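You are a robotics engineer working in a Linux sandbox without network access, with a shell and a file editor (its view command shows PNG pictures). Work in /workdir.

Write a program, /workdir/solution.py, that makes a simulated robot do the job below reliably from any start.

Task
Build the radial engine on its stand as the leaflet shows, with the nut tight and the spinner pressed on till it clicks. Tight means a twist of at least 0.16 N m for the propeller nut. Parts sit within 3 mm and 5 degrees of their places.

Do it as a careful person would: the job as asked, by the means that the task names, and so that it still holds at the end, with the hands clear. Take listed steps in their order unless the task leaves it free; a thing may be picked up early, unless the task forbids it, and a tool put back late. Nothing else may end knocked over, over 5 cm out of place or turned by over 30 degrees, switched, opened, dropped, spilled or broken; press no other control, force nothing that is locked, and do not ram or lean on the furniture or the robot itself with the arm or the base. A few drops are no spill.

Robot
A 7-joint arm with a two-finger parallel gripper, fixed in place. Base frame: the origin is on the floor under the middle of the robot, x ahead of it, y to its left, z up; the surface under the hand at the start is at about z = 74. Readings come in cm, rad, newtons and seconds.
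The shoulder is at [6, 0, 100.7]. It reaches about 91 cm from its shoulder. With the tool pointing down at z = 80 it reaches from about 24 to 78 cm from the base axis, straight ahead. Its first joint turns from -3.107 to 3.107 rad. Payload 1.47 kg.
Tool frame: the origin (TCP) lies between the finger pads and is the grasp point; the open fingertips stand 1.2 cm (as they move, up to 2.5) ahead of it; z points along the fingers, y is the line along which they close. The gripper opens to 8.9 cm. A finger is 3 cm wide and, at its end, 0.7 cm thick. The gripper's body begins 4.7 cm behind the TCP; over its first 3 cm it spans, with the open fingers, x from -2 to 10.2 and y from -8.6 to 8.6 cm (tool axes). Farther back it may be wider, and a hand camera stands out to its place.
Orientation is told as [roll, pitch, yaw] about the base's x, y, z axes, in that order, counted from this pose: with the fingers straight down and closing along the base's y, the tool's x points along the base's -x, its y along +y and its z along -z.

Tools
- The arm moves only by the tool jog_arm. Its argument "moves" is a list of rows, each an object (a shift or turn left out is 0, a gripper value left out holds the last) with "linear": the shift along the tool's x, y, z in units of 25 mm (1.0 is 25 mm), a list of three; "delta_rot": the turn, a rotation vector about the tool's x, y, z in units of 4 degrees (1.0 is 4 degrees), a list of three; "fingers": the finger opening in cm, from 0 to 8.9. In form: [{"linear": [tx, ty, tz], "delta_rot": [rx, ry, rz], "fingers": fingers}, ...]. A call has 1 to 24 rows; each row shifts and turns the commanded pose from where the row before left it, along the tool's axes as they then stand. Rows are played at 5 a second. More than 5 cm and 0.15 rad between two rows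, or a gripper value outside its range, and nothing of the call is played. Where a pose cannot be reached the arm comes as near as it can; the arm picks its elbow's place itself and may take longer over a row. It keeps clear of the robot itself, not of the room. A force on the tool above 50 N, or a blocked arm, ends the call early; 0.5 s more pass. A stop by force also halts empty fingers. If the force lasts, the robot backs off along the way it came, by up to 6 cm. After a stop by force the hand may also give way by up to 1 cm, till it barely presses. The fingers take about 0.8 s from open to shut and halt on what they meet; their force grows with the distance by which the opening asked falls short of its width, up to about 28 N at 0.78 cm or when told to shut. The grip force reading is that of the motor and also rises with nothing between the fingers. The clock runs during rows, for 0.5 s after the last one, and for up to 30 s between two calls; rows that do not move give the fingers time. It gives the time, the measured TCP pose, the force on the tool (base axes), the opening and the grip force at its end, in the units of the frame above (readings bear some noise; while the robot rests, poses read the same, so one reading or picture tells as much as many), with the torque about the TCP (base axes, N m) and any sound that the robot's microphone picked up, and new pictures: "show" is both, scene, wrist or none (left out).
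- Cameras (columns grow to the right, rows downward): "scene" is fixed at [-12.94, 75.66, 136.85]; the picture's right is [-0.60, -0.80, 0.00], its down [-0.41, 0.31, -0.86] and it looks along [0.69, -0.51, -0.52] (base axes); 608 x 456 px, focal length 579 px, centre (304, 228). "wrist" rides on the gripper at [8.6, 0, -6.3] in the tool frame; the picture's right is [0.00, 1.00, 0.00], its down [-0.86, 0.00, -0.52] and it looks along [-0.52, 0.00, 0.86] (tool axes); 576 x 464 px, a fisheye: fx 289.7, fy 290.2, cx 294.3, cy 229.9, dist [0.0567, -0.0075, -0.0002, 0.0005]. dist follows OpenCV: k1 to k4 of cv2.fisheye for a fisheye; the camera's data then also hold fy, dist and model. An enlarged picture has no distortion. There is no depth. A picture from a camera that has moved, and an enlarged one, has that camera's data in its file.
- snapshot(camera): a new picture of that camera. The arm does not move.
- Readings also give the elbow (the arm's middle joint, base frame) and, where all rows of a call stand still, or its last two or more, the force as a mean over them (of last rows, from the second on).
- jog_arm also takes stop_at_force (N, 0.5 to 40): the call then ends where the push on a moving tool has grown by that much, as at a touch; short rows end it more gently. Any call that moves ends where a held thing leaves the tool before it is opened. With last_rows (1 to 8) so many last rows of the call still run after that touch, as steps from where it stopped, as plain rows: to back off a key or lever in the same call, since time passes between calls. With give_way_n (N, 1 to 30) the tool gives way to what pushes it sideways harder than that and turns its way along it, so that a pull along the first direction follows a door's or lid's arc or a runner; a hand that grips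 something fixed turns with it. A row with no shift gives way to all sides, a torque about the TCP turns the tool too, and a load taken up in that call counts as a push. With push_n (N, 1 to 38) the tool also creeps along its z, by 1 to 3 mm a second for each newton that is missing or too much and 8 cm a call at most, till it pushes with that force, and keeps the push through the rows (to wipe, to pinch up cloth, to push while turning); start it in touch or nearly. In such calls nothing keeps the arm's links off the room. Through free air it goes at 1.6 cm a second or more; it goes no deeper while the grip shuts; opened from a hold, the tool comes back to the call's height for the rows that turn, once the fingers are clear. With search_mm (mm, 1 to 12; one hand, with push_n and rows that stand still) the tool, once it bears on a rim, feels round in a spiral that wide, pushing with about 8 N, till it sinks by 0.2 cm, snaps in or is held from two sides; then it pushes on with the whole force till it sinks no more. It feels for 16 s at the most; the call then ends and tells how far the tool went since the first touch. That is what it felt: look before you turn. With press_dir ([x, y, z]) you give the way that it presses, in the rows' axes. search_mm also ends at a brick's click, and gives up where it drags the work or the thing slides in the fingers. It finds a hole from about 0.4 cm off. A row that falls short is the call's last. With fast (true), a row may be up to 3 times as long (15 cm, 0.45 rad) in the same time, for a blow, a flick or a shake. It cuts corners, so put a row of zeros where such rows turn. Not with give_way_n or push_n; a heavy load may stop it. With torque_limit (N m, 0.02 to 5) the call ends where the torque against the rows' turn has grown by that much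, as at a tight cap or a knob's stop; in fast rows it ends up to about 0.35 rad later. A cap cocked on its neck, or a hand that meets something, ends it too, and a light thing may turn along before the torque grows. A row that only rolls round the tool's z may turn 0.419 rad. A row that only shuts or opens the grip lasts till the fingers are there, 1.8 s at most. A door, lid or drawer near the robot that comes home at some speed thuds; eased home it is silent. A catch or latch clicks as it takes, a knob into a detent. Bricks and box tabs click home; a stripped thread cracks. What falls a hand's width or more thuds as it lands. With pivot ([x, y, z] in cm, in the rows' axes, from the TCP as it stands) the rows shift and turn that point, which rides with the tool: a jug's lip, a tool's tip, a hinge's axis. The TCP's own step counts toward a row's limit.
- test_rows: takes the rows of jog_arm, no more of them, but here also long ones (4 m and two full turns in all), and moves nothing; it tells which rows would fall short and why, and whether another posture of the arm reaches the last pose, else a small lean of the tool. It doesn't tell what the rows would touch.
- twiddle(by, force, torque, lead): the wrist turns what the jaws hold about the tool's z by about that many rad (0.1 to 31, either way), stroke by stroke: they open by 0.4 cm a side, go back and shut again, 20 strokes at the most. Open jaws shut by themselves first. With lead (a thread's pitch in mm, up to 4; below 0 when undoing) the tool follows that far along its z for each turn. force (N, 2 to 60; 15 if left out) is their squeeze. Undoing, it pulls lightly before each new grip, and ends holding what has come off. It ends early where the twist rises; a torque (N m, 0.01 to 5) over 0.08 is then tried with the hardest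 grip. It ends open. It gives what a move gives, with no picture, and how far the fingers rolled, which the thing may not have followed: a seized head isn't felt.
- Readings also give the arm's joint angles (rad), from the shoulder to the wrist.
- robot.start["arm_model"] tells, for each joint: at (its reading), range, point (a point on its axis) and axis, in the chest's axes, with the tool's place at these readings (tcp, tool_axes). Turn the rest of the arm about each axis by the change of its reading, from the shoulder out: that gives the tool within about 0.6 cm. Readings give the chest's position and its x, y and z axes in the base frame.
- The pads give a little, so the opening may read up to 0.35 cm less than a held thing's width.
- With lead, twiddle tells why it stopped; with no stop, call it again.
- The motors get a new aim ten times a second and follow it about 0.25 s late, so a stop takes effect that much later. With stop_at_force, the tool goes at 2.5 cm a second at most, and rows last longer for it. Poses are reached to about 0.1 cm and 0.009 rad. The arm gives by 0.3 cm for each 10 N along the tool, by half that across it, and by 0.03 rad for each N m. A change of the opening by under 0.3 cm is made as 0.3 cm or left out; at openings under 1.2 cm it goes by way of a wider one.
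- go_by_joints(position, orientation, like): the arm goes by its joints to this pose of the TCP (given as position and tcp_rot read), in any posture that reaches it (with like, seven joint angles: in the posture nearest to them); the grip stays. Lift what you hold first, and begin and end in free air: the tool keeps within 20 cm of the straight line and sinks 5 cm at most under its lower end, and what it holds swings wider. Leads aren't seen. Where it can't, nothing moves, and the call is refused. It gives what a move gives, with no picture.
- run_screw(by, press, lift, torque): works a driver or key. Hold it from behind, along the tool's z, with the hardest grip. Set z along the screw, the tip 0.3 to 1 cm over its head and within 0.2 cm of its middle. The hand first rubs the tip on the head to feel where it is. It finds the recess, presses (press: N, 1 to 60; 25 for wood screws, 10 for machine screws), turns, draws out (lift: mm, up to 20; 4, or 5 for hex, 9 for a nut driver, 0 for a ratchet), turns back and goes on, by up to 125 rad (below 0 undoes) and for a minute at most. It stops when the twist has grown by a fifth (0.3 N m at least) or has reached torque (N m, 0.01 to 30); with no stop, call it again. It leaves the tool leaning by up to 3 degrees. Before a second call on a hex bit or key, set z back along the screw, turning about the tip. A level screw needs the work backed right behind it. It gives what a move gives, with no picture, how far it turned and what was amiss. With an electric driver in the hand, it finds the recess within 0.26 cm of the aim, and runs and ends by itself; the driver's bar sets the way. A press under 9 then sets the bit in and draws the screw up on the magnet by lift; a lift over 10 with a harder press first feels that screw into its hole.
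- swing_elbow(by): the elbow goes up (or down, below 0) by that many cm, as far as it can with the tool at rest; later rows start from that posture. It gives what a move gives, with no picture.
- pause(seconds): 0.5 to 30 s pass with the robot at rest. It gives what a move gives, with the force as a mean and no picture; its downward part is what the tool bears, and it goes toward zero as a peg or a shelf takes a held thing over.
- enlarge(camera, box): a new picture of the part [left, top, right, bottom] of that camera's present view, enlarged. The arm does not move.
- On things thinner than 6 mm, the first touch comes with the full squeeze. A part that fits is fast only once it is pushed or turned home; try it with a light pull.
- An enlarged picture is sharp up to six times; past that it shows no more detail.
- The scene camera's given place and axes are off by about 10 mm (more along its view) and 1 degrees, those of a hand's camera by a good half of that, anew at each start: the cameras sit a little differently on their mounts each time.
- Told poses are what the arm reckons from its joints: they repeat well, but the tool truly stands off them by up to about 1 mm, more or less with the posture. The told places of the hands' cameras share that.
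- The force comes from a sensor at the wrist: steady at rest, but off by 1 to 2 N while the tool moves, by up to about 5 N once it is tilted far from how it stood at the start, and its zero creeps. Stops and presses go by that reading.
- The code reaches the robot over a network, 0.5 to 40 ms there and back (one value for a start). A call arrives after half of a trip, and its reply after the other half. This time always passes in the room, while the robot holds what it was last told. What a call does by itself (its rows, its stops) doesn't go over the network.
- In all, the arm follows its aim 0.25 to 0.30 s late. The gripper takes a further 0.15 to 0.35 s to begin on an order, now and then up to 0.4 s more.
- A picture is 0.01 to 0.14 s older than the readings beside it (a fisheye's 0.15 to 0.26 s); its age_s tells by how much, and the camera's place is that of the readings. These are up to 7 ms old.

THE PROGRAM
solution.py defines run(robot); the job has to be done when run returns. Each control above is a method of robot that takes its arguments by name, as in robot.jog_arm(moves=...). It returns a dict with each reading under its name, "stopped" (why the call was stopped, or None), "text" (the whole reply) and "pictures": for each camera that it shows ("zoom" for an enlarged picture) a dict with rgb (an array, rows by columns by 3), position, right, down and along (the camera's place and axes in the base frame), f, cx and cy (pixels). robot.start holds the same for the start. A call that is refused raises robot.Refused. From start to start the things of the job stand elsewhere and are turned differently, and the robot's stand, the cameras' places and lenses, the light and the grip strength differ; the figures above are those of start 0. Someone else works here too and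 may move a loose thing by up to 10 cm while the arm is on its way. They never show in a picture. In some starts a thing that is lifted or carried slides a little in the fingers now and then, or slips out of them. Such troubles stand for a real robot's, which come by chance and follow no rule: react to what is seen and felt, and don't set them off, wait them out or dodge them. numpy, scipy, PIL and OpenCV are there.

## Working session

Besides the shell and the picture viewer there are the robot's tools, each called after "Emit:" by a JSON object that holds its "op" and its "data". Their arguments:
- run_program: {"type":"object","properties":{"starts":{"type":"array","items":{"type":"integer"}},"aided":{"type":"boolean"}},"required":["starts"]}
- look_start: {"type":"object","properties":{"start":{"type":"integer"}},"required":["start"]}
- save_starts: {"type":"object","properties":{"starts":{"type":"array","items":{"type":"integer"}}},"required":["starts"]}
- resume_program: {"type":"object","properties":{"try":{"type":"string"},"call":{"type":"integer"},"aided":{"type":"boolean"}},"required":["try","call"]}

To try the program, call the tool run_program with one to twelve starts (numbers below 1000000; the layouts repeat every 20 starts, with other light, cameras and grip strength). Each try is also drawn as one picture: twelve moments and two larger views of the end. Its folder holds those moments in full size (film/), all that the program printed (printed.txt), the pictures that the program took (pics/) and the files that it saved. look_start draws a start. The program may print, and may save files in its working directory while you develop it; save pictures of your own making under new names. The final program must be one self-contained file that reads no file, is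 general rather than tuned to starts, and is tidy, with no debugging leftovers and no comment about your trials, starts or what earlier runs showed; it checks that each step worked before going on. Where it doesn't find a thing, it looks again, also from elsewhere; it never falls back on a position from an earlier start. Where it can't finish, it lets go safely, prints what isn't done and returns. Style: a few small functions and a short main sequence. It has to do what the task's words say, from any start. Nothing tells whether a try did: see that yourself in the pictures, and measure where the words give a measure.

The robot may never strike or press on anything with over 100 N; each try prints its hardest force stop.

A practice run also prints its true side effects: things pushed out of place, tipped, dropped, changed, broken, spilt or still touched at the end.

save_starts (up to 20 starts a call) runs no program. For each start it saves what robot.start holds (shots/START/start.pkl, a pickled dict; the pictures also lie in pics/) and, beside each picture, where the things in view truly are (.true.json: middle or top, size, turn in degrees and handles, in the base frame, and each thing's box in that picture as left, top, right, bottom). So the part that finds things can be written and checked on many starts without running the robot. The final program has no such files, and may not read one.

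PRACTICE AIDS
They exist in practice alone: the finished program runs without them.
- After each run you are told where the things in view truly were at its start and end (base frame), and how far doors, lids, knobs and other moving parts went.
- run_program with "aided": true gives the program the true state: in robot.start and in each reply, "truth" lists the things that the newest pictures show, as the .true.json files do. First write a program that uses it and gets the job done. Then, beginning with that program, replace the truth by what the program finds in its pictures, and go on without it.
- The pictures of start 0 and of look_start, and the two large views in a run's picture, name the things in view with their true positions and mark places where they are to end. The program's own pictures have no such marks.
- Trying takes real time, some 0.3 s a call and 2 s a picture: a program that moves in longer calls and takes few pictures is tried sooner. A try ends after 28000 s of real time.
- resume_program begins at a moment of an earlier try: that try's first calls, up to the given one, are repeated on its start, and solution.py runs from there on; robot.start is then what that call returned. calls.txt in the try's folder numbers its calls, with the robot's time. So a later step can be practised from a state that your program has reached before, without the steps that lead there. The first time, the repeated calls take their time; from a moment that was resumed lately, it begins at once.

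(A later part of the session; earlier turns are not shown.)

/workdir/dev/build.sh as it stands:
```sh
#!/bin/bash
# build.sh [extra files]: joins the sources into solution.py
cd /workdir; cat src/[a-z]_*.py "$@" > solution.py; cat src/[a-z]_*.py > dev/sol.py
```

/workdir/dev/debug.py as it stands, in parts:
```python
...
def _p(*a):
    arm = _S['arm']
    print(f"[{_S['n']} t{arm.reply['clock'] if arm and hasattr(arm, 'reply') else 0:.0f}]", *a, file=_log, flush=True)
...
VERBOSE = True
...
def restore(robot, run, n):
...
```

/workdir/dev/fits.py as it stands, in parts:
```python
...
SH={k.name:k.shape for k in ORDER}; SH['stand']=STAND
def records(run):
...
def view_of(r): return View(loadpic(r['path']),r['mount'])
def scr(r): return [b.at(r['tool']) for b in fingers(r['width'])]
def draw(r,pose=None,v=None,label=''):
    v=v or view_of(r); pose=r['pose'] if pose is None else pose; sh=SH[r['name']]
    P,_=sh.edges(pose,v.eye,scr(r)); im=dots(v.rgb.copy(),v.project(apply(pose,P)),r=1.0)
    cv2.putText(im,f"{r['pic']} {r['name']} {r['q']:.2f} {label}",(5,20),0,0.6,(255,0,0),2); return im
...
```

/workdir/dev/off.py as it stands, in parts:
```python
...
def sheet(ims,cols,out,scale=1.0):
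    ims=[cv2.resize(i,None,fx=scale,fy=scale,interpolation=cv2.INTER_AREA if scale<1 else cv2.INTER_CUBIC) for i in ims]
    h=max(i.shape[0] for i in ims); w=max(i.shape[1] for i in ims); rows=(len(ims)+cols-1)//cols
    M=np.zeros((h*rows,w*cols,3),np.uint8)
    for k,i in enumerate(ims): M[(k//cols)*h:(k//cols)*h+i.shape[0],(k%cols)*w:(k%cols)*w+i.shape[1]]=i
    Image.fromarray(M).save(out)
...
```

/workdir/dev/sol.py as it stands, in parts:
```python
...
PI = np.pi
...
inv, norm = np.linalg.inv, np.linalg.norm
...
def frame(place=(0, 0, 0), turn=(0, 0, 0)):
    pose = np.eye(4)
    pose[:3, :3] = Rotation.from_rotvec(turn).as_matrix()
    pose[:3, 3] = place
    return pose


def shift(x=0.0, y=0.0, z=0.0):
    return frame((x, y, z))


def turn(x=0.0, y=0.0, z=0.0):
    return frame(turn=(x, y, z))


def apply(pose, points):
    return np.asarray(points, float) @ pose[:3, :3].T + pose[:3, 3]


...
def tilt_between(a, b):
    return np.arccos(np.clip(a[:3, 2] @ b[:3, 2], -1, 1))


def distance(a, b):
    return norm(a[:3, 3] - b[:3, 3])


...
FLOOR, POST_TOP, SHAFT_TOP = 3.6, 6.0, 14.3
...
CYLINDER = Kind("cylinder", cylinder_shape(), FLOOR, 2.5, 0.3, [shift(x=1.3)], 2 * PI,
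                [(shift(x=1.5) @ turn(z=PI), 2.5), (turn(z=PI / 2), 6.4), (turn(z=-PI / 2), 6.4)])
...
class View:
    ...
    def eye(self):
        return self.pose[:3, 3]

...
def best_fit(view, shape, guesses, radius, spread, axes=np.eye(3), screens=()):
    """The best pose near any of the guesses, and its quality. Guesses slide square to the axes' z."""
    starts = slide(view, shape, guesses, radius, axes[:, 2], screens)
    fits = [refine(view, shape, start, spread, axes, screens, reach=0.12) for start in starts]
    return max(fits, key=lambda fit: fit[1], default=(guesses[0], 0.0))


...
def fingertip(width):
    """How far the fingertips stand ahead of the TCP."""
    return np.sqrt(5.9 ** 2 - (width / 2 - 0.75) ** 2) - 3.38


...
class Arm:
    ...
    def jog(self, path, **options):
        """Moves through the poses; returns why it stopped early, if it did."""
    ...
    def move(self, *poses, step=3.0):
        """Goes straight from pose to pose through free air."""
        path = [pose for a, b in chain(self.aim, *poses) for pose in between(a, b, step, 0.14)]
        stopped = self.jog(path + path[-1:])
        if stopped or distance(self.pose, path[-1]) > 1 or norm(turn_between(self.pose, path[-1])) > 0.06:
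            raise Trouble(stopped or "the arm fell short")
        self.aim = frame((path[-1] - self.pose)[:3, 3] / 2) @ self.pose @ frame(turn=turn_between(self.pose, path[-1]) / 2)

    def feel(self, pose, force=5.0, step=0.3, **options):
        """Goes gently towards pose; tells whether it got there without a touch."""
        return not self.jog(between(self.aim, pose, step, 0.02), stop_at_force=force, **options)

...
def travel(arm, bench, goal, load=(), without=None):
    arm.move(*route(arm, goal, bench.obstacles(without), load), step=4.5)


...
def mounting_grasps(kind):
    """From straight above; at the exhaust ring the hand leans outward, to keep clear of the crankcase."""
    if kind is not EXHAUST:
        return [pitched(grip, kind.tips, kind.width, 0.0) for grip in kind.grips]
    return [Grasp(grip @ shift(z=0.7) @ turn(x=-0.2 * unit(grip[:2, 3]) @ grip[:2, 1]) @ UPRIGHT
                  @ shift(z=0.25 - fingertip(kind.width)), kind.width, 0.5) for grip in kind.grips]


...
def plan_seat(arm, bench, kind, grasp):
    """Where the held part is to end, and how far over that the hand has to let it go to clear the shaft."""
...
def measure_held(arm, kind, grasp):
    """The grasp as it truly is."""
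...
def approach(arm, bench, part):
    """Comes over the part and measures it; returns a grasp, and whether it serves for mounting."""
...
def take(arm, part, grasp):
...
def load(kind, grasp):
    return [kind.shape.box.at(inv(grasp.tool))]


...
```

```bash
cd /workdir && cat runs/017_start0/log.txt | cut -c1-160; cat runs/017_start0/printed.txt
```

```text
[106 t180]   fit cylinder q=0.83 d=[-0.07  0.24 -0.02] r(deg)=[ 0.   -0.   -4.77] err [-0.    0.13 -0.05] yaw -0.3 truetilt 0
[110 t187]     feel True left [-0.07  0.02  0.  ] F [0.0, 0.5, 0.2] M [-0.08, 0.01, 0.01]
[112 t189] take (0.0s) cylinder post [ 0.35 63.56 80.17  1.25 -0.01  0.  ] w 2.52 q [ 0.61  0.78 -0.35  1.44  0.29  0.98  1.08] F [-0.6, 0.2, -0.2]
[112 t189] plan_seat (0.0s) drop 0.00
[113 t192] MARK
[115 t193]   fit cylinder q=0.85 d=[ 0.01 -0.11 -0.01] r(deg)=[ 0.03  1.04 -0.73] err [-0.02  0.16  0.02] yaw 0.3 truetilt 0
[117 t195] again (0, 0) start [ 0.04 -0.02]
[118 t197]      sunk 0.94 [-0.   -0.04] True F [-0.37  0.17  0.2 ]
[121 t201]   fit cylinder q=0.83 d=[-0.02  0.   -0.03] r(deg)=[0.03 0.04 0.1 ] err [-0.06  0.17  0.04] yaw -0.3 truetilt 1
[123 t203] again (0.1, 0) start [0.06 0.01]
[124 t205]      sunk 0.38 [0.   0.04] False F [-0.64  0.    0.1 ]
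[125 t206]      sunk 0.34 [0.01 0.04] False F [-0.5   0.02  0.6 ]
[126 t207]      sunk 0.37 [-0.    0.05] False F [-1.17 -0.34  0.9 ]
[127 t208]      sunk 0.37 [0.01 0.04] False F [-0.78 -0.01  0.9 ]
[130 t211]   fit cylinder q=0.84 d=[ 0.03 -0.    0.02] r(deg)=[ 0.18 -0.33  0.05] err [0.   0.18 0.03] yaw -0.3 truetilt 1
[132 t213] again (-0.1, 0) start [-0.1  -0.02]
[133 t216]      sunk 0.82 [-0.07 -0.06] True F [0.11 0.3  0.3 ]
[136 t219]   fit cylinder q=0.84 d=[ 0.    0.01 -0.  ] r(deg)=[-0.06 -0.11  0.02] err [0.02 0.19 0.03] yaw -0.3 truetilt 1
[138 t221] again (0, 0.1) start [0.07 0.12]
[139 t223]      sunk 0.95 [-0.07  0.02] True F [ 0.03 -2.2   0.4 ]
[142 t226]   fit cylinder q=0.83 d=[ 0.04 -0.    0.01] r(deg)=[0.04 0.29 0.02] err [ 0.03  0.12 -0.01] yaw -0.2 truetilt 1
[144 t228] again (0, -0.1) start [-0.02 -0.07]
[145 t230]      sunk 0.90 [-0.01 -0.04] True F [-0.11  0.34  0.2 ]
[148 t234]   fit cylinder q=0.84 d=[ 0.    0.01 -0.02] r(deg)=[-0.03 -0.07  0.01] err [0.01 0.16 0.08] yaw -0.2 truetilt 1
[150 t236] again (0.16, 0) start [ 0.21 -0.01]
[151 t238]      sunk 0.90 [0.02 0.03] True F [-2.89 -0.89  1.8 ]
[154 t241]   fit cylinder q=0.84 d=[0.02 0.05 0.06] r(deg)=[-0.   -0.01  0.02] err [ 0.02  0.1  -0.02] yaw 0.7 truetilt 1
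[156 t243] again (-0.16, 0) start [-0.11 -0.  ]
[157 t245]      sunk 0.50 [ 0.04 -0.02] False F [ 2.62  0.08 -1.3 ]
[158 t246]      sunk 0.72 [ 0.01 -0.02] True F [ 2.17 -0.97  1.4 ]
[161 t250]   fit cylinder q=0.84 d=[-0.05 -0.02 -0.  ] r(deg)=[ 0.   -0.14  0.06] err [0.02 0.13 0.02] yaw 0.7 truetilt 1
[163 t252] again (0, 0.16) start [-0.07  0.2 ]
[164 t254]      sunk 0.29 [0.01 0.07] False F [-0.41 -1.47  1.  ]
[165 t255]      sunk 0.27 [0.04 0.11] False F [-0.11 -2.22  1.9 ]
[166 t256]      sunk 0.23 [0.   0.11] False F [-0.19 -0.87  1.  ]
[167 t257]      sunk 0.22 [-0.03  0.1 ] False F [-0.25 -0.31  0.9 ]
[170 t260]   fit cylinder q=0.84 d=[-0.04 -0.02  0.03] r(deg)=[-0.07 -0.26  0.14] err [-0.02  0.2  -0.05] yaw 0.1 truetilt 1
[172 t262] again (0, -0.16) start [-0.   -0.11]
[173 t264]      sunk 0.81 [-0.03 -0.07] True F [-0.95  2.81  1.7 ]
[176 t268]   fit cylinder q=0.85 d=[0.02 0.04 0.01] r(deg)=[-0.13  0.08 -0.09] err [-0.04  0.13 -0.01] yaw 0.2 truetilt 1
[178 t269] again (0.22, 0) start [ 0.23 -0.1 ]
[179 t271]      sunk 0.02 [0.23 0.04] False F [-0.02  0.14  1.3 ]
[180 t272]      sunk 0.03 [0.23 0.03] False F [-0.05 -0.22  1.5 ]
[181 t274]      sunk 0.05 [0.24 0.03] False F [0.  0.  1.1]
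[182 t275]      sunk 0.34 [0.02 0.02] False F [-2.33 -0.83  1.7 ]
[185 t278]   fit cylinder q=0.84 d=[-0.01 -0.05 -0.01] r(deg)=[ 0.12 -0.13  0.02] err [0.04 0.2  0.03] yaw 0.4 truetilt 1
[187 t280] again (-0.22, 0) start [-0.15  0.01]
[188 t283]      sunk 0.87 [-0.09 -0.02] True F [2.62 0.72 0.9 ]
[191 t286]   fit cylinder q=0.83 d=[0.01 0.02 0.01] r(deg)=[-0.04  0.06 -0.02] err [-0.01  0.19  0.02] yaw -0.3 truetilt 1
[193 t288] again (0, 0.22) start [-0.    0.23]
[194 t289]      sunk 0.06 [0.02 0.26] False F [ 0.08 -0.06  0.9 ]
[195 t291]      sunk 0.06 [0.  0.3] False F [0.14 0.02 0.7 ]
[196 t292]      sunk 0.07 [-0.01  0.25] False F [-0.36  0.03  1.2 ]
[197 t293]      sunk 0.07 [-0.    0.28] False F [-0.67 -0.36  1.2 ]
[200 t296]   fit cylinder q=0.84 d=[ 0.08 -0.   -0.02] r(deg)=[ 0.08  0.11 -0.03] err [0.05 0.15 0.02] yaw 0.3 truetilt 1
[202 t298] again (0, -0.22) start [-0.05 -0.23]
[203 t300]      sunk 0.77 [-0.02 -0.08] True F [0.64 3.84 2.1 ]
[206 t304]   fit cylinder q=0.84 d=[-0.04  0.04  0.  ] r(deg)=[-0.14 -0.02  0.06] err [0.01 0.12 0.08] yaw 0.8 truetilt 1
[208 t306] profile (0.13, 0) start [ 0.09 -0.03]
[209 t307]      sunk -0.14 [ 0.08 -0.02] F [0.13 0.16 0.2 ]
[210 t308]      sunk -0.02 [ 0.07 -0.05] F [-0.06 -0.08  0.  ]
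[211 t308]      sunk 0.09 [ 0.09 -0.04] F [0.13 0.16 0.  ]
[212 t309]      sunk 0.31 [ 0.06 -0.02] F [-0.39 -0.33  0.1 ]
[213 t310]      sunk 0.32 [ 0.06 -0.02] F [-0.34 -0.75  2.  ]
[214 t311]      sunk 0.59 [ 0.03 -0.07] F [-0.5   0.02  0.1 ]
[215 t312]      sunk 0.64 [ 0.04 -0.06] F [-1.95 -1.    1.4 ]
[216 t313]      sunk 0.70 [ 0.03 -0.05] F [-2.06 -1.29  1.1 ]
[219 t316]   fit cylinder q=0.84 d=[-0.03 -0.04  0.06] r(deg)=[ 0.18 -0.18  0.13] err [ 0.02  0.15 -0.02] yaw 0.5 truetilt 1
[221 t318] profile (-0.13, 0) start [-0.14 -0.02]
[222 t319]      sunk -0.19 [-0.16 -0.  ] F [0.14 0.02 0.  ]
[223 t320]      sunk 0.05 [-0.15  0.02] F [-0.31 -0.39  0.2 ]
[224 t321]      sunk 0.16 [-0.18 -0.  ] F [-0.28 -0.03  0.  ]
[225 t322]      sunk 0.25 [-0.14  0.  ] F [0.61 0.28 0.4 ]
[226 t323]      sunk 0.31 [-0.07  0.02] F [ 0.81 -0.91  1.9 ]
[227 t324]      sunk 0.54 [-0.05 -0.08] F [ 2.11  0.23 -0.1 ]
[228 t325]      sunk 0.63 [-0.04 -0.03] F [ 1.89 -1.64  1.2 ]
[229 t326]      sunk 0.71 [-0.06 -0.04] F [ 2.98 -0.6   1.  ]
[232 t329]   fit cylinder q=0.85 d=[-0.03  0.03  0.01] r(deg)=[-0.05 -0.06 -0.02] err [ 0.01  0.14 -0.01] yaw -0.3 truetilt 1
[234 t331] profile (0, 0.13) start [0.03 0.14]
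[235 t332]      sunk -0.13 [0.02 0.13] F [ 0.39 -0.31  0.7 ]
[236 t333]      sunk -0.01 [0.01 0.1 ] F [0.42 0.05 0.4 ]
[237 t334]      sunk 0.12 [0.02 0.13] F [-0.14 -0.02  0.4 ]
[238 t335]      sunk 0.21 [0.02 0.08] F [-0.09 -1.08  1.8 ]
[239 t336]      sunk 0.24 [0.02 0.08] F [ 0.12 -3.05  3.1 ]
[240 t337]      sunk 0.30 [0.07 0.08] F [-0.4  -4.17  5.2 ]
[241 t338]      sunk 0.33 [0.08 0.05] F [-0.85 -5.22  7.2 ]
```

```bash
cd /workdir && cat > dev/x4.py <<'EOF'
def run(robot):
    global VERBOSE
    arm, bench = restore(robot, '012', 101)
    kind = CYLINDER
    parts = [part for part in bench.loose if part.kind is kind]
    part = min(parts, key=lambda part: distance(part.pose, bench.stand))
    grasp, direct = approach(arm, bench, part)
    take(arm, part, grasp); bench.loose.remove(part)
    seat, drop = plan_seat(arm, bench, kind, grasp)
    rim = POST_TOP - kind.seat
    over = lambda h: shift(z=h) @ seat @ grasp.tool
    h = lambda: (arm.pose @ inv(grasp.tool))[2, 3] - seat[2, 3]
    travel(arm, bench, over(rim + 1.3), load(kind, grasp))
    _p('MARK'); VERBOSE = False
    for mode in ('wiggle', 'give'):
      for nudge in [(r * np.cos(a), r * np.sin(a)) for r in (0.13, 0.18) for a in np.arange(8) * PI / 4]:
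        grasp = measure_held(arm, kind, grasp)
        aside = frame(seat[:3, :2] @ nudge)
        arm.move(aside @ over(rim + 0.7))
        arm.move(aside @ over(rim + 0.3))
        off = lambda: (seat[:3, :2].T @ (arm.pose - over(h()))[:3, 3])
        _p(mode, 'start', off())
        for k in range(3):
            ok = arm.feel(shift(z=rim - 0.9 - h()) @ arm.aim, 5, 0.15, **(dict(give_way_n=1) if mode == 'give' else {}))
            _p(f'     sunk {rim - h():.2f}', off(), ok, 'F', seat[:3, :3].T @ arm.reply['force'])
            if ok or rim - h() < 0.12: break
            if mode == 'wiggle':
                arm.jog([shift(0.12 * np.cos(a), 0.12 * np.sin(a), -0.15) @ arm.aim for a in np.arange(9) * PI / 4] + [shift(z=-0.2) @ arm.aim])
                _p(f'       wiggled {rim - h():.2f}', off(), 'F', seat[:3, :3].T @ arm.reply['force'])
        arm.move(shift(z=rim - h() + 0.5) @ arm.aim, over(rim + 1.3), step=0.5)
EOF
bash dev/build.sh dev/debug.py dev/x4.py
```

```text
(no output)
```

Emit:
{"op": "resume_program", "data": {"try": "runs/012_start0", "call": 101, "aided": true}}

```text
start 0: the program ran to its end; ended at 480 s after 239 calls; force stops 0; side effects: rad jug2 is still touched; picture: runs/018_start0/film.png
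truly, at the start (base frame, cm): exhaust ring middle [55.4, 3.5, 74.7], turned -147.0 degrees; cam gear middle [39.0, -16.2, 75.7], turned -39.0 degrees; nose case middle [40.3, -3.1, 75.5], turned 31.0 degrees; ignition ring middle [65.3, -12.5, 74.5], turned -83.0 degrees; drive washer middle [57.9, -17.6, 74.5], turned 101.0 degrees; two-blade propeller middle [54.7, 44.9, 74.6], turned -74.0 degrees; pressure washer middle [53.4, -19.2, 74.4], turned -92.0 degrees; engine cylinder middle [40.9, 7.2, 75.2], turned 14.0 degrees; engine cylinder middle [64.9, 22.6, 75.2], turned -51.0 degrees; engine cylinder middle [42.8, 31.7, 75.2], turned -49.0 degrees; engine cylinder middle [39.2, 44.2, 75.2], turned -80.0 degrees; engine cylinder middle [64.0, 31.5, 75.2], turned -120.0 degrees; engine cylinder middle [54.8, 62.3, 75.2], turned 178.0 degrees; engine cylinder middle [62.8, 46.5, 75.2], turned 94.0 degrees; propeller nut middle [46.6, -14.4, 74.5], turned -58.0 degrees; spinner middle [40.5, 21.8, 75.4], turned -78.0 degrees
truly, at the end (base frame, cm): exhaust ring middle [52.0, 19.9, 76.3], turned -120.0 degrees; cam gear middle [52.0, 20.0, 79.3], turned 2.0 degrees; nose case middle [40.3, -3.1, 75.5], turned 31.0 degrees; ignition ring middle [65.3, -12.5, 74.5], turned -83.0 degrees; drive washer middle [57.9, -17.6, 74.5], turned 101.0 degrees; two-blade propeller middle [54.7, 44.9, 74.6], turned -74.0 degrees; pressure washer middle [53.4, -19.2, 74.4], turned -92.0 degrees; engine cylinder middle [40.9, 7.2, 75.2], turned 14.0 degrees; engine cylinder middle [55.7, 15.3, 82.3], turned -52.0 degrees; engine cylinder middle [42.8, 31.7, 75.2], turned -49.0 degrees; engine cylinder middle [39.2, 44.2, 75.2], turned -80.0 degrees; engine cylinder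 middle [64.0, 31.5, 75.2], turned -120.0 degrees; engine cylinder middle [54.8, 62.3, 75.2], turned 178.0 degrees; engine cylinder middle [62.8, 46.5, 75.2], turned 94.0 degrees; propeller nut middle [46.6, -14.4, 74.5], turned -58.0 degrees; spinner middle [40.5, 21.8, 75.4], turned -78.0 degrees
```

```bash
cd /workdir && cat runs/018_start0/log.txt | sed 's/fit cylinder q=\(....\).*truetilt/q \1 tilt/; s/^\[[0-9]* t[0-9]*\]//' | cut -c1-160; cat runs/018_start0/printed.txt
```

```text
   q 0.83 tilt 0
     feel True left [-0.07  0.02  0.  ] F [0.0, 0.5, 0.2] M [-0.08, 0.01, 0.01]
 take (0.0s) cylinder post [ 0.35 63.56 80.17  1.25 -0.01  0.  ] w 2.52 q [ 0.61  0.78 -0.35  1.44  0.29  0.98  1.08] F [-0.6, 0.2, -0.2]
 plan_seat (0.0s) drop 0.00
 MARK
   q 0.85 tilt 0
 wiggle start [0.1  0.01]
      sunk 0.39 [0.04 0.03] False F [-0.94  0.11  0.7 ]
        wiggled 0.61 [0.02 0.  ] F [-2.53 -0.28  0.3 ]
      sunk 0.78 [0.01 0.04] True F [-2.83 -0.17  0.9 ]
   q 0.84 tilt 1
 wiggle start [0.11 0.14]
      sunk 0.28 [0.07 0.11] False F [-0.83  0.41  0.7 ]
        wiggled 0.51 [0.03 0.04] F [-2.53 -0.92  1.1 ]
      sunk 0.82 [0.03 0.05] True F [-2.38 -1.04  1.1 ]
   q 0.85 tilt 1
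 wiggle start [-0.04  0.15]
      sunk 0.89 [-0.07  0.05] True F [ 0.11 -2.26  0.6 ]
   q 0.85 tilt 1
 wiggle start [-0.06  0.09]
      sunk 0.44 [-0.05  0.01] False F [ 0.51 -2.08  0.5 ]
        wiggled 0.58 [-0.03  0.03] F [ 0.31 -2.81  0.6 ]
      sunk 0.86 [-0.02  0.03] True F [ 0.86 -3.25  1.2 ]
   q 0.84 tilt 1
 wiggle start [-0.14  0.01]
      sunk 0.40 [-0.02 -0.03] False F [0.78 0.01 0.2 ]
        wiggled 0.51 [-0.03 -0.  ] F [ 2.12 -1.83  0.6 ]
      sunk 0.90 [-0.02  0.01] True F [ 2.5  -2.64  1.5 ]
   q 0.84 tilt 1
 wiggle start [-0.2  -0.17]
      sunk 0.71 [-0.01 -0.08] True F [2.94 1.75 1.6 ]
   q 0.81 tilt 2
 wiggle start [-0.08 -0.16]
      sunk 0.91 [-0.   -0.06] True F [0.91 3.37 1.3 ]
   q 0.82 tilt 2
 wiggle start [ 0.06 -0.18]
      sunk 0.88 [ 0.05 -0.1 ] True F [0.03 1.64 0.7 ]
   q 0.84 tilt 1
 wiggle start [0.14 0.01]
      sunk 0.84 [0.06 0.02] True F [-2.56 -0.64  1.5 ]
   q 0.84 tilt 1
 wiggle start [0.2  0.14]
      sunk 0.26 [0.15 0.05] False F [-0.44 -1.19  1.1 ]
        wiggled 0.37 [0.08 0.03] F [-1.47 -4.07  4.  ]
      sunk 0.55 [0.07 0.04] False F [-0.61 -0.28  0.5 ]
        wiggled 0.69 [0.08 0.04] F [-1.93 -3.84  1.4 ]
      sunk 0.86 [0.05 0.03] True F [-1.94 -4.34  2.6 ]
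   q 0.74 tilt 4
 wiggle start [0.04 0.25]
      sunk 0.12 [0.01 0.24] False F [-0.59  0.22  1.2 ]
   q 0.75 tilt 4
 wiggle start [-0.1   0.11]
      sunk 0.45 [-0.07 -0.01] False F [ 0.59 -0.86  0.8 ]
        wiggled 0.49 [-0.07 -0.03] F [ 2.84 -1.89  2.9 ]
      sunk 0.55 [-0.05 -0.03] False F [ 1.65 -2.09  0.7 ]
        wiggled 0.72 [-0.06 -0.01] F [ 1.51 -4.03  1.2 ]
      sunk 0.90 [-0.04 -0.01] True F [ 2.17 -3.53  1.4 ]
   q 0.75 tilt 4
 wiggle start [-0.22  0.05]
      sunk 0.42 [-0.12 -0.04] False F [ 1.67 -0.31  0.6 ]
        wiggled 0.47 [-0.11 -0.03] F [ 2.29 -2.1   2.8 ]
      sunk 0.57 [-0.11 -0.06] False F [ 2.9  -1.81  0.3 ]
        wiggled 0.70 [-0.12 -0.04] F [ 2.42 -1.94  0.5 ]
      sunk 0.89 [-0.11 -0.04] True F [ 2.48 -2.5   1.3 ]
   q 0.76 tilt 4
 wiggle start [-0.17 -0.1 ]
      sunk 0.87 [-0.07 -0.09] True F [2.56 1.28 1.3 ]
   q 0.74 tilt 4
 wiggle start [-0.02 -0.15]
      sunk 0.83 [-0.11 -0.08] True F [-0.83  2.33  0.9 ]
   q 0.76 tilt 4
 wiggle start [ 0.16 -0.17]
      sunk 0.82 [-0.03 -0.06] True F [-2.12  1.83  1.6 ]
   q 0.74 tilt 4
 give start [ 0.16 -0.1 ]
      sunk 0.36 [0.05 0.01] False F [-0.19 -0.23  0.5 ]
      sunk 0.46 [ 0.03 -0.05] False F [-0.22 -0.59  0.5 ]
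      sunk 0.93 [-0.03 -0.05] True F [-1.06 -0.05  0.2 ]
   q 0.75 tilt 4
 give start [0.09 0.15]
      sunk 0.38 [0.05 0.04] False F [-0.09 -0.44  0.  ]
      sunk 0.46 [0.02 0.02] False F [-0.22 -0.59  0.1 ]
      sunk 0.51 [0.02 0.  ] False F [-0.05 -0.22  0.2 ]
   q 0.75 tilt 4
 give start [-0.06  0.16]
      sunk 0.43 [-0.05  0.03] False F [ 0.01 -0.78  0.  ]
      sunk 0.98 [-0.05  0.02] True F [ 0.23 -2.11 -0.5 ]
   q 0.76 tilt 4
 give start [-0.08  0.08]
      sunk 0.44 [-0.05 -0.02] False F [-0.19 -0.23  0.4 ]
      sunk 0.93 [-0.03 -0.04] True F [-0.08 -0.58  0.1 ]
   q 0.75 tilt 4
 give start [-0.12  0.02]
      sunk 0.58 [-0.05 -0.06] False F [ 1.2   0.06 -0.6 ]
      sunk 0.81 [-0.03 -0.  ] True F [ 0.08 -0.06 -0.1 ]
   q 0.75 tilt 4
 give start [-0.15 -0.18]
      sunk 0.89 [-0.08 -0.13] True F [2.48 0.7  1.4 ]
   q 0.76 tilt 4
 give start [ 0.  -0.1]
      sunk 0.87 [-0.04 -0.07] True F [-0.25  0.33 -0.2 ]
   q 0.76 tilt 4
 give start [ 0.12 -0.11]
      sunk 0.97 [-0.   -0.09] True F [-0.39  0.31 -0.1 ]
   q 0.76 tilt 4
 give start [ 0.21 -0.  ]
      sunk 0.47 [0.07 0.05] False F [-0.61 -0.28  0.3 ]
      sunk 0.51 [0.07 0.04] False F [-0.34 -0.11  0.3 ]
      sunk 0.91 [0.03 0.03] True F [-2.03 -0.93  0.6 ]
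   q 0.75 tilt 4
 give start [0.14 0.15]
      sunk 0.36 [0.1  0.11] False F [-0.19 -0.23  0.5 ]
      sunk 0.41 [0.09 0.1 ] False F [-0.13 -0.16  0.4 ]
      sunk 0.47 [0.06 0.04] False F [-0.47 -0.26  0.2 ]
   q 0.76 tilt 4
 give start [0.02 0.16]
      sunk 0.39 [0.05 0.06] False F [-0.2  -0.09  0.2 ]
      sunk 0.43 [0.07 0.04] False F [-0.27 -0.17  0.3 ]
      sunk 0.49 [0.03 0.02] False F [-0.36  0.03  0.2 ]
   q 0.75 tilt 4
 give start [-0.1   0.13]
      sunk 0.35 [-0.08  0.04] False F [-0.14 -0.02  0.3 ]
      sunk 0.47 [-0.06 -0.03] False F [-0.05 -0.22  0.3 ]
      sunk 0.98 [-0.05 -0.04] True F [-0.26  0.47  0.1 ]
   q 0.75 tilt 4
 give start [-0.22 -0.01]
      sunk 0.88 [-0.06 -0.04] True F [2.34 0.04 0.9 ]
   q 0.75 tilt 4
 give start [-0.11 -0.11]
      sunk 0.80 [-0.09 -0.1 ] True F [2.42 1.26 0.7 ]
   q 0.75 tilt 4
 give start [ 0.01 -0.23]
      sunk 0.87 [-0.06 -0.11] True F [-0.59  2.78  2.  ]
   q 0.76 tilt 4
 give start [ 0.11 -0.12]
      sunk 0.83 [-0.04 -0.06] True F [-2.54  1.78  1.4 ]
```

```bash
cd /workdir && grep -l swing runs/00*/printed.txt; grep -h -B3 -A16 "^swing" runs/00*/printed.txt | cut -c1-220 | head -50; cat dev/fits.py; cat dev/off.py
```

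```text
runs/008_start0/printed.txt
out t 31.1 p [ 49.98   0.01 100.01] err [-0.02  0.01  0.01] rerr [-0.001   0.002   0.0016] q [ 0.017 -0.119 -0.017  2.075 -0.003  1.185  0.   ] F [-0.3  0.3  0. ] M [-0.03 -0.04  0.01] w 1.4 0.1 stop None
out t 33.4 p [40.06 29.97 99.98] err [ 0.06 -0.03 -0.02] rerr [-0.001   0.002  -0.0004] q [ 0.691 -0.072  0.03   2.025  0.002  1.189  0.719] F [ 0.3  0.  -0.1] M [0.01 0.04 0.  ] w 1.4 0.2 stop None
 t 36.9 p [ 50.01   0.05 100.01] err [0.01 0.05 0.01] rerr [-0.001   0.002  -0.0004] q [ 0.363 -0.124 -0.344  2.073 -0.045  1.187  0.038] F [-0.1  0.1 -0.4] M [-0.03 -0.02  0.  ] w 1.4 0.1 stop None
swing t 37.8 p [ 50.01   0.05 100.01] err [0.01 0.05 0.01] rerr [ 0.      0.002  -0.0004] q [ 0.363 -0.124 -0.344  2.073 -0.045  1.187  0.038] F [-0.2  0.2 -0.2] M [-0.03 -0.04  0.  ] w 1.4 0.0 stop None
clock: 37.8
position: [50.01, 0.05, 100.01]
tcp_rot: [0.0, -0.002, -3.142]
force: [-0.2, 0.2, -0.2]
moment: [-0.03, -0.04, 0.0]
grip_width: 1.4
finger_force: 0.0
joint angles: [0.363, -0.124, -0.344, 2.073, -0.045, 1.187, 0.038]
elbow: [7.8, -1.21, 130.39]
out of reach, approached as far as the arm can: row 1
chest position: [-0.01, 0.0, 100.69]
chest axes: [[1.0, 0.0, 0.0], [0.0, 1.0, 0.0], [0.0, 0.0, 1.0]]
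from off import *
from sol import *
np.set_printoptions(suppress=True,linewidth=200,precision=2)
SH={k.name:k.shape for k in ORDER}; SH['stand']=STAND
def records(run):
    d=glob.glob(f'/workdir/runs/{run}*')[0]; out=[]
    with open(d+'/fits.pkl','rb') as f:
        while True:
            try: r=pickle.load(f)
            except EOFError: break
            r['dir']=d; out.append(r)
    pics=sorted(glob.glob(d+'/pics/*zoom.png'),key=lambda p:int(os.path.basename(p).split('_')[0]))
    keys=sorted({r['pic'] for r in out}); pics=pics[-len(keys):] if len(pics)>=len(keys) else pics
    for r in out: r['path']=pics[keys.index(r['pic'])]
    return out
def view_of(r): return View(loadpic(r['path']),r['mount'])
def scr(r): return [b.at(r['tool']) for b in fingers(r['width'])]
def draw(r,pose=None,v=None,label=''):
    v=v or view_of(r); pose=r['pose'] if pose is None else pose; sh=SH[r['name']]
    P,_=sh.edges(pose,v.eye,scr(r)); im=dots(v.rgb.copy(),v.project(apply(pose,P)),r=1.0)
    cv2.putText(im,f"{r['pic']} {r['name']} {r['q']:.2f} {label}",(5,20),0,0.6,(255,0,0),2); return im
if __name__=='__main__':
    R=records(sys.argv[1]); sel=sys.argv[2:]
    if sel and sel[0].isdigit(): R=[r for r in R if str(r['pic']) in sel]
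    elif sel: R=[r for r in R if any(s in r['name'] for s in sel)]
    R=R[-12:]; n=len(R)
    sheet([draw(r) for r in R],min(n,3 if n<=6 else 4),'/workdir/v/a.png',0.9 if n<=6 else 0.7)
import json,glob,os,sys,pickle
import numpy as np, cv2
from PIL import Image
sys.path.insert(0,'/workdir/dev')
def loadpic(path):
    d=json.load(open(path[:-4]+'.json'))
    for k in ('position','right','down','along','dist'):
        if k in d: d[k]=np.array(d[k],float)
    d['rgb']=np.array(Image.open(path).convert('RGB')); d['path']=path
    return d
def sheet(ims,cols,out,scale=1.0):
    ims=[cv2.resize(i,None,fx=scale,fy=scale,interpolation=cv2.INTER_AREA if scale<1 else cv2.INTER_CUBIC) for i in ims]
    h=max(i.shape[0] for i in ims); w=max(i.shape[1] for i in ims); rows=(len(ims)+cols-1)//cols
    M=np.zeros((h*rows,w*cols,3),np.uint8)
    for k,i in enumerate(ims): M[(k//cols)*h:(k//cols)*h+i.shape[0],(k%cols)*w:(k%cols)*w+i.shape[1]]=i
    Image.fromarray(M).save(out)
def dots(im,uv,col=(0,255,0),r=0.6):
    for u in uv:
        if np.all(np.abs(u)<5000): cv2.circle(im,(int(round(u[0]*16)),int(round(u[1]*16))),int(r*16),col,-1,cv2.LINE_AA,4)
    return im
```

```bash
cd /workdir/dev && cat > t10.py <<'EOF'
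from fits import *
import time
R=[r for r in records(sys.argv[1])][1:]
g0=mounting_grasps(CYLINDER)[0]
ims=[]
for r in R:
    v=view_of(r); tool=r['tool']; sh=SH[r['name']]; guess=tool@inv(g0.tool); S=scr(r); t=time.time()
    p1,q1=best_fit(v,sh,[guess],0.8,(0.3,0.1,0.05,0.01,0.03,0.03),tool[:3,:3],S)
    pads=tool@shift(z=fingertip(r['width'])-1)
    gs=[pads@turn(y=a)@inv(pads)@guess for a in np.arange(-4,5)*0.12]
    p2,q2=best_fit(v,sh,gs,1.2,(0.3,0.1,0.3,0.01,0.15,0.03),tool[:3,:3],S)
    T=min([t for t in r['truth'] if 'cyl' in t['name']],key=lambda t:norm(apply(guess,sh.middle)-t['centre']))
    print(f"q {q1:.2f} {q2:.2f} tilt {np.degrees(tilt_between(p1,np.eye(4))):.1f} {np.degrees(tilt_between(p2,np.eye(4))):.1f} true {T['tilt']} err",apply(p1,sh.middle)-T['centre'],apply(p2,sh.middle)-T['centre'],f'{time.time()-t:.1f}s')
    ims.append(draw(r,p2,v,f'{q2:.2f}'))
sheet(ims[::4],3,'/workdir/v/a.png',0.8)
EOF
python t10.py 016
```

```text
q 0.81 0.81 tilt 0.2 0.2 true 0 err [ 0.05  0.06 -0.01] [ 0.04  0.07 -0.02] 0.1s
q 0.81 0.81 tilt 0.1 0.1 true 0 err [ 0.09  0.1  -0.03] [ 0.09  0.1  -0.03] 0.1s
q 0.79 0.79 tilt 0.9 0.9 true 0 err [0.02 0.14 0.05] [0.03 0.14 0.05] 0.1s
q 0.84 0.84 tilt 1.2 1.1 true 0 err [0.03 0.07 0.  ] [ 0.02  0.09 -0.01] 0.1s
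q 0.83 0.83 tilt 0.9 0.9 true 0 err [ 0.06  0.17 -0.03] [ 0.06  0.17 -0.03] 0.1s
q 0.80 0.80 tilt 0.2 0.4 true 1 err [ 0.01  0.1  -0.02] [-0.03  0.14 -0.06] 0.1s
q 0.57 0.83 tilt 1.0 6.3 true 6 err [-0.28  0.5  -0.15] [0.1  0.03 0.03] 0.1s
q 0.57 0.82 tilt 1.2 5.9 true 7 err [-0.32  0.55 -0.2 ] [0.01 0.13 0.01] 0.1s
q 0.57 0.82 tilt 1.6 6.4 true 8 err [-0.37  0.61 -0.2 ] [-0.02  0.18  0.02] 0.1s
q 0.55 0.82 tilt 1.3 7.3 true 9 err [-0.45  0.75 -0.27] [0.02 0.15 0.04] 0.1s
q 0.53 0.78 tilt 2.1 11.9 true 10 err [-0.46  0.75 -0.28] [ 0.04  0.12 -0.08] 0.1s
q 0.54 0.82 tilt 2.8 9.5 true 11 err [-0.48  0.8  -0.22] [-0.01  0.21  0.04] 0.1s
q 0.56 0.76 tilt 0.5 7.8 true 11 err [-0.35  0.52 -0.28] [-0.03  0.14 -0.02] 0.1s
q 0.56 0.82 tilt 4.1 10.5 true 12 err [-0.5   0.82 -0.26] [0.01 0.2  0.02] 0.1s
q 0.54 0.76 tilt 2.8 16.1 true 14 err [-0.52  0.75 -0.33] [ 0.07  0.04 -0.02] 0.1s
q 0.55 0.85 tilt 2.9 21.4 true 21 err [-0.4   0.69 -0.58] [ 0.04  0.08 -0.08] 0.1s
q 0.53 0.77 tilt 1.8 27.9 true 25 err [-0.33  0.47 -0.73] [-0.05  0.11 -0.07] 0.1s
q 0.53 0.87 tilt 3.7 26.4 true 26 err [-0.73  1.05 -0.63] [0.02 0.14 0.02] 0.1s
q 0.53 0.87 tilt 4.1 27.1 true 26 err [-0.71  1.04 -0.65] [0.04 0.13 0.02] 0.1s
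q 0.54 0.58 tilt 3.1 28.1 true 34 err [-0.3   0.52 -0.93] [-0.29  0.51 -0.1 ] 0.1s
q 0.47 0.58 tilt 3.2 28.5 true 37 err [-0.57  0.96 -1.02] [-0.4   0.58 -0.24] 0.1s
```

```bash
cd /workdir/dev && cat > t10.py <<'EOF'
from fits import *
import time
NM={'cylinder': 'engine cylinder', 'propeller': 'two-blade propeller'}
for run in sys.argv[1:]:
  R=[r for r in records(run) if r['radius']==0.8 and not np.allclose(r['axes'],np.eye(3))]
  for r in R:
    v=view_of(r); tool=r['tool']; sh=SH[r['name']]; guess=tool@inv(mounting_grasps(CYLINDER)[0].tool) if r['name']=='cylinder' else r['guesses'][0]; S=scr(r); t=time.time(); per=r['spread'][5]
    p1,q1=best_fit(v,sh,[guess],0.8,(0.3,0.1,0.05,0.01,0.03,per),tool[:3,:3],S)
    pads=tool@shift(z=fingertip(r['width'])-1)
    gs=[pads@turn(y=a)@inv(pads)@guess for a in np.arange(-12,13)*0.05]
    p2,q2=best_fit(v,sh,gs,1.2,(0.3,0.1,0.3,0.01,0.15,per),tool[:3,:3],S)
    T=min([t for t in r['truth'] if t['name']==NM.get(r['name'],r['name'])],key=lambda t:norm(apply(guess,sh.middle)-t['centre']))
    print(f"{r['name'][:8]:8s} q {q1:.2f} {q2:.2f} tilt {np.degrees(tilt_between(p1,np.eye(4))):.1f} {np.degrees(tilt_between(p2,np.eye(4))):.1f} true {T['tilt']} err",apply(p1,sh.middle)-T['centre'],apply(p2,sh.middle)-T['centre'],f'{time.time()-t:.1f}s')
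EOF
python t10.py 016 | tail -15; python t10.py 012 013 015 | grep -v cylinder
```

```text
cylinder q 0.57 0.82 tilt 1.0 5.1 true 6 err [-0.28  0.5  -0.15] [ 0.    0.15 -0.  ] 0.1s
cylinder q 0.57 0.81 tilt 1.2 7.2 true 7 err [-0.32  0.55 -0.2 ] [0.09 0.04 0.03] 0.1s
cylinder q 0.57 0.83 tilt 1.6 7.8 true 8 err [-0.37  0.61 -0.2 ] [0.05 0.11 0.02] 0.1s
cylinder q 0.55 0.82 tilt 1.3 9.1 true 9 err [-0.45  0.75 -0.27] [0.05 0.11 0.01] 0.1s
cylinder q 0.53 0.83 tilt 2.1 10.1 true 10 err [-0.46  0.75 -0.28] [ 0.05  0.11 -0.03] 0.1s
cylinder q 0.54 0.83 tilt 2.8 10.8 true 11 err [-0.48  0.8  -0.22] [0.08 0.11 0.06] 0.1s
cylinder q 0.56 0.83 tilt 0.5 10.9 true 11 err [-0.35  0.52 -0.28] [ 0.08  0.01 -0.03] 0.1s
cylinder q 0.56 0.83 tilt 4.1 11.9 true 12 err [-0.5   0.82 -0.26] [0.07 0.11 0.02] 0.1s
cylinder q 0.54 0.84 tilt 2.8 14.2 true 14 err [-0.52  0.75 -0.33] [0.06 0.05 0.02] 0.1s
cylinder q 0.55 0.85 tilt 2.9 21.4 true 21 err [-0.4   0.69 -0.58] [ 0.04  0.08 -0.08] 0.1s
cylinder q 0.53 0.87 tilt 1.8 25.7 true 25 err [-0.33  0.47 -0.73] [-0.05  0.11 -0.05] 0.1s
cylinder q 0.53 0.87 tilt 3.7 26.4 true 26 err [-0.73  1.05 -0.63] [0.02 0.14 0.02] 0.1s
cylinder q 0.53 0.87 tilt 4.1 27.1 true 26 err [-0.71  1.04 -0.65] [0.04 0.13 0.02] 0.1s
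cylinder q 0.54 0.87 tilt 3.1 34.1 true 34 err [-0.3   0.52 -0.93] [0.02 0.14 0.02] 0.1s
cylinder q 0.47 0.64 tilt 3.2 34.2 true 37 err [-0.57  0.96 -1.02] [-0.19  0.34 -0.08] 0.1s
exhaust  q 0.65 0.65 tilt 0.3 0.3 true 1 err [-0.1   0.13  0.1 ] [-0.1   0.13  0.1 ] 0.2s
cam gear q 0.86 0.86 tilt 0.8 0.9 true 1 err [-0.01  0.04 -0.03] [-0.01  0.03 -0.04] 0.2s
cam gear q 0.85 0.85 tilt 0.5 0.5 true 1 err [ 0.02  0.07 -0.07] [ 0.02  0.07 -0.07] 0.2s
cam gear q 0.86 0.86 tilt 0.3 0.3 true 1 err [ 0.03  0.12 -0.03] [ 0.03  0.12 -0.03] 0.2s
nose cas q 0.88 0.88 tilt 0.5 0.5 true 0 err [ 0.03  0.09 -0.04] [ 0.03  0.09 -0.04] 0.2s
ignition q 0.74 0.74 tilt 0.4 0.4 true 0 err [0.07 0.07 0.05] [0.07 0.07 0.05] 0.2s
drive wa q 0.82 0.82 tilt 0.6 0.6 true 0 err [ 0.04  0.08 -0.  ] [ 0.04  0.08 -0.  ] 0.1s
propelle q 0.76 0.76 tilt 0.4 0.4 true 0 err [ 0.03  0.22 -0.07] [ 0.03  0.26 -0.1 ] 0.2s
pressure q 0.90 0.90 tilt 0.4 0.3 true 0 err [-0.01  0.1   0.03] [0.   0.08 0.05] 0.1s
propelle q 0.24 0.33 tilt 0.2 35.4 true 0 err [ 0.59 -0.52  0.  ] [ 0.31 -0.13  0.01] 0.1s
spinner  q 0.93 0.93 tilt 0.6 0.5 true 0 err [0.01 0.1  0.01] [0.01 0.11 0.02] 0.1s
spinner  q 0.93 0.93 tilt 0.1 0.3 true 1 err [-0.01  0.12 -0.06] [-0.01  0.13 -0.05] 0.1s
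spinner  q 0.93 0.93 tilt 0.3 0.4 true 1 err [0.08 0.13 0.03] [0.08 0.13 0.03] 0.1s
spinner  q 0.89 0.90 tilt 0.5 0.4 true 0 err [ 0.03  0.09 -0.  ] [0.02 0.13 0.03] 0.1s
spinner  q 0.90 0.89 tilt 0.5 0.5 true 0 err [ 0.04  0.09 -0.02] [0.03 0.14 0.02] 0.1s
spinner  q 0.80 0.91 tilt 4.0 0.3 true 0 err [ 0.09 -0.09 -0.22] [ 0.04  0.1  -0.02] 0.1s
spinner  q 0.80 0.92 tilt 4.4 0.2 true 0 err [ 0.1  -0.09 -0.22] [0.05 0.11 0.  ] 0.1s
```

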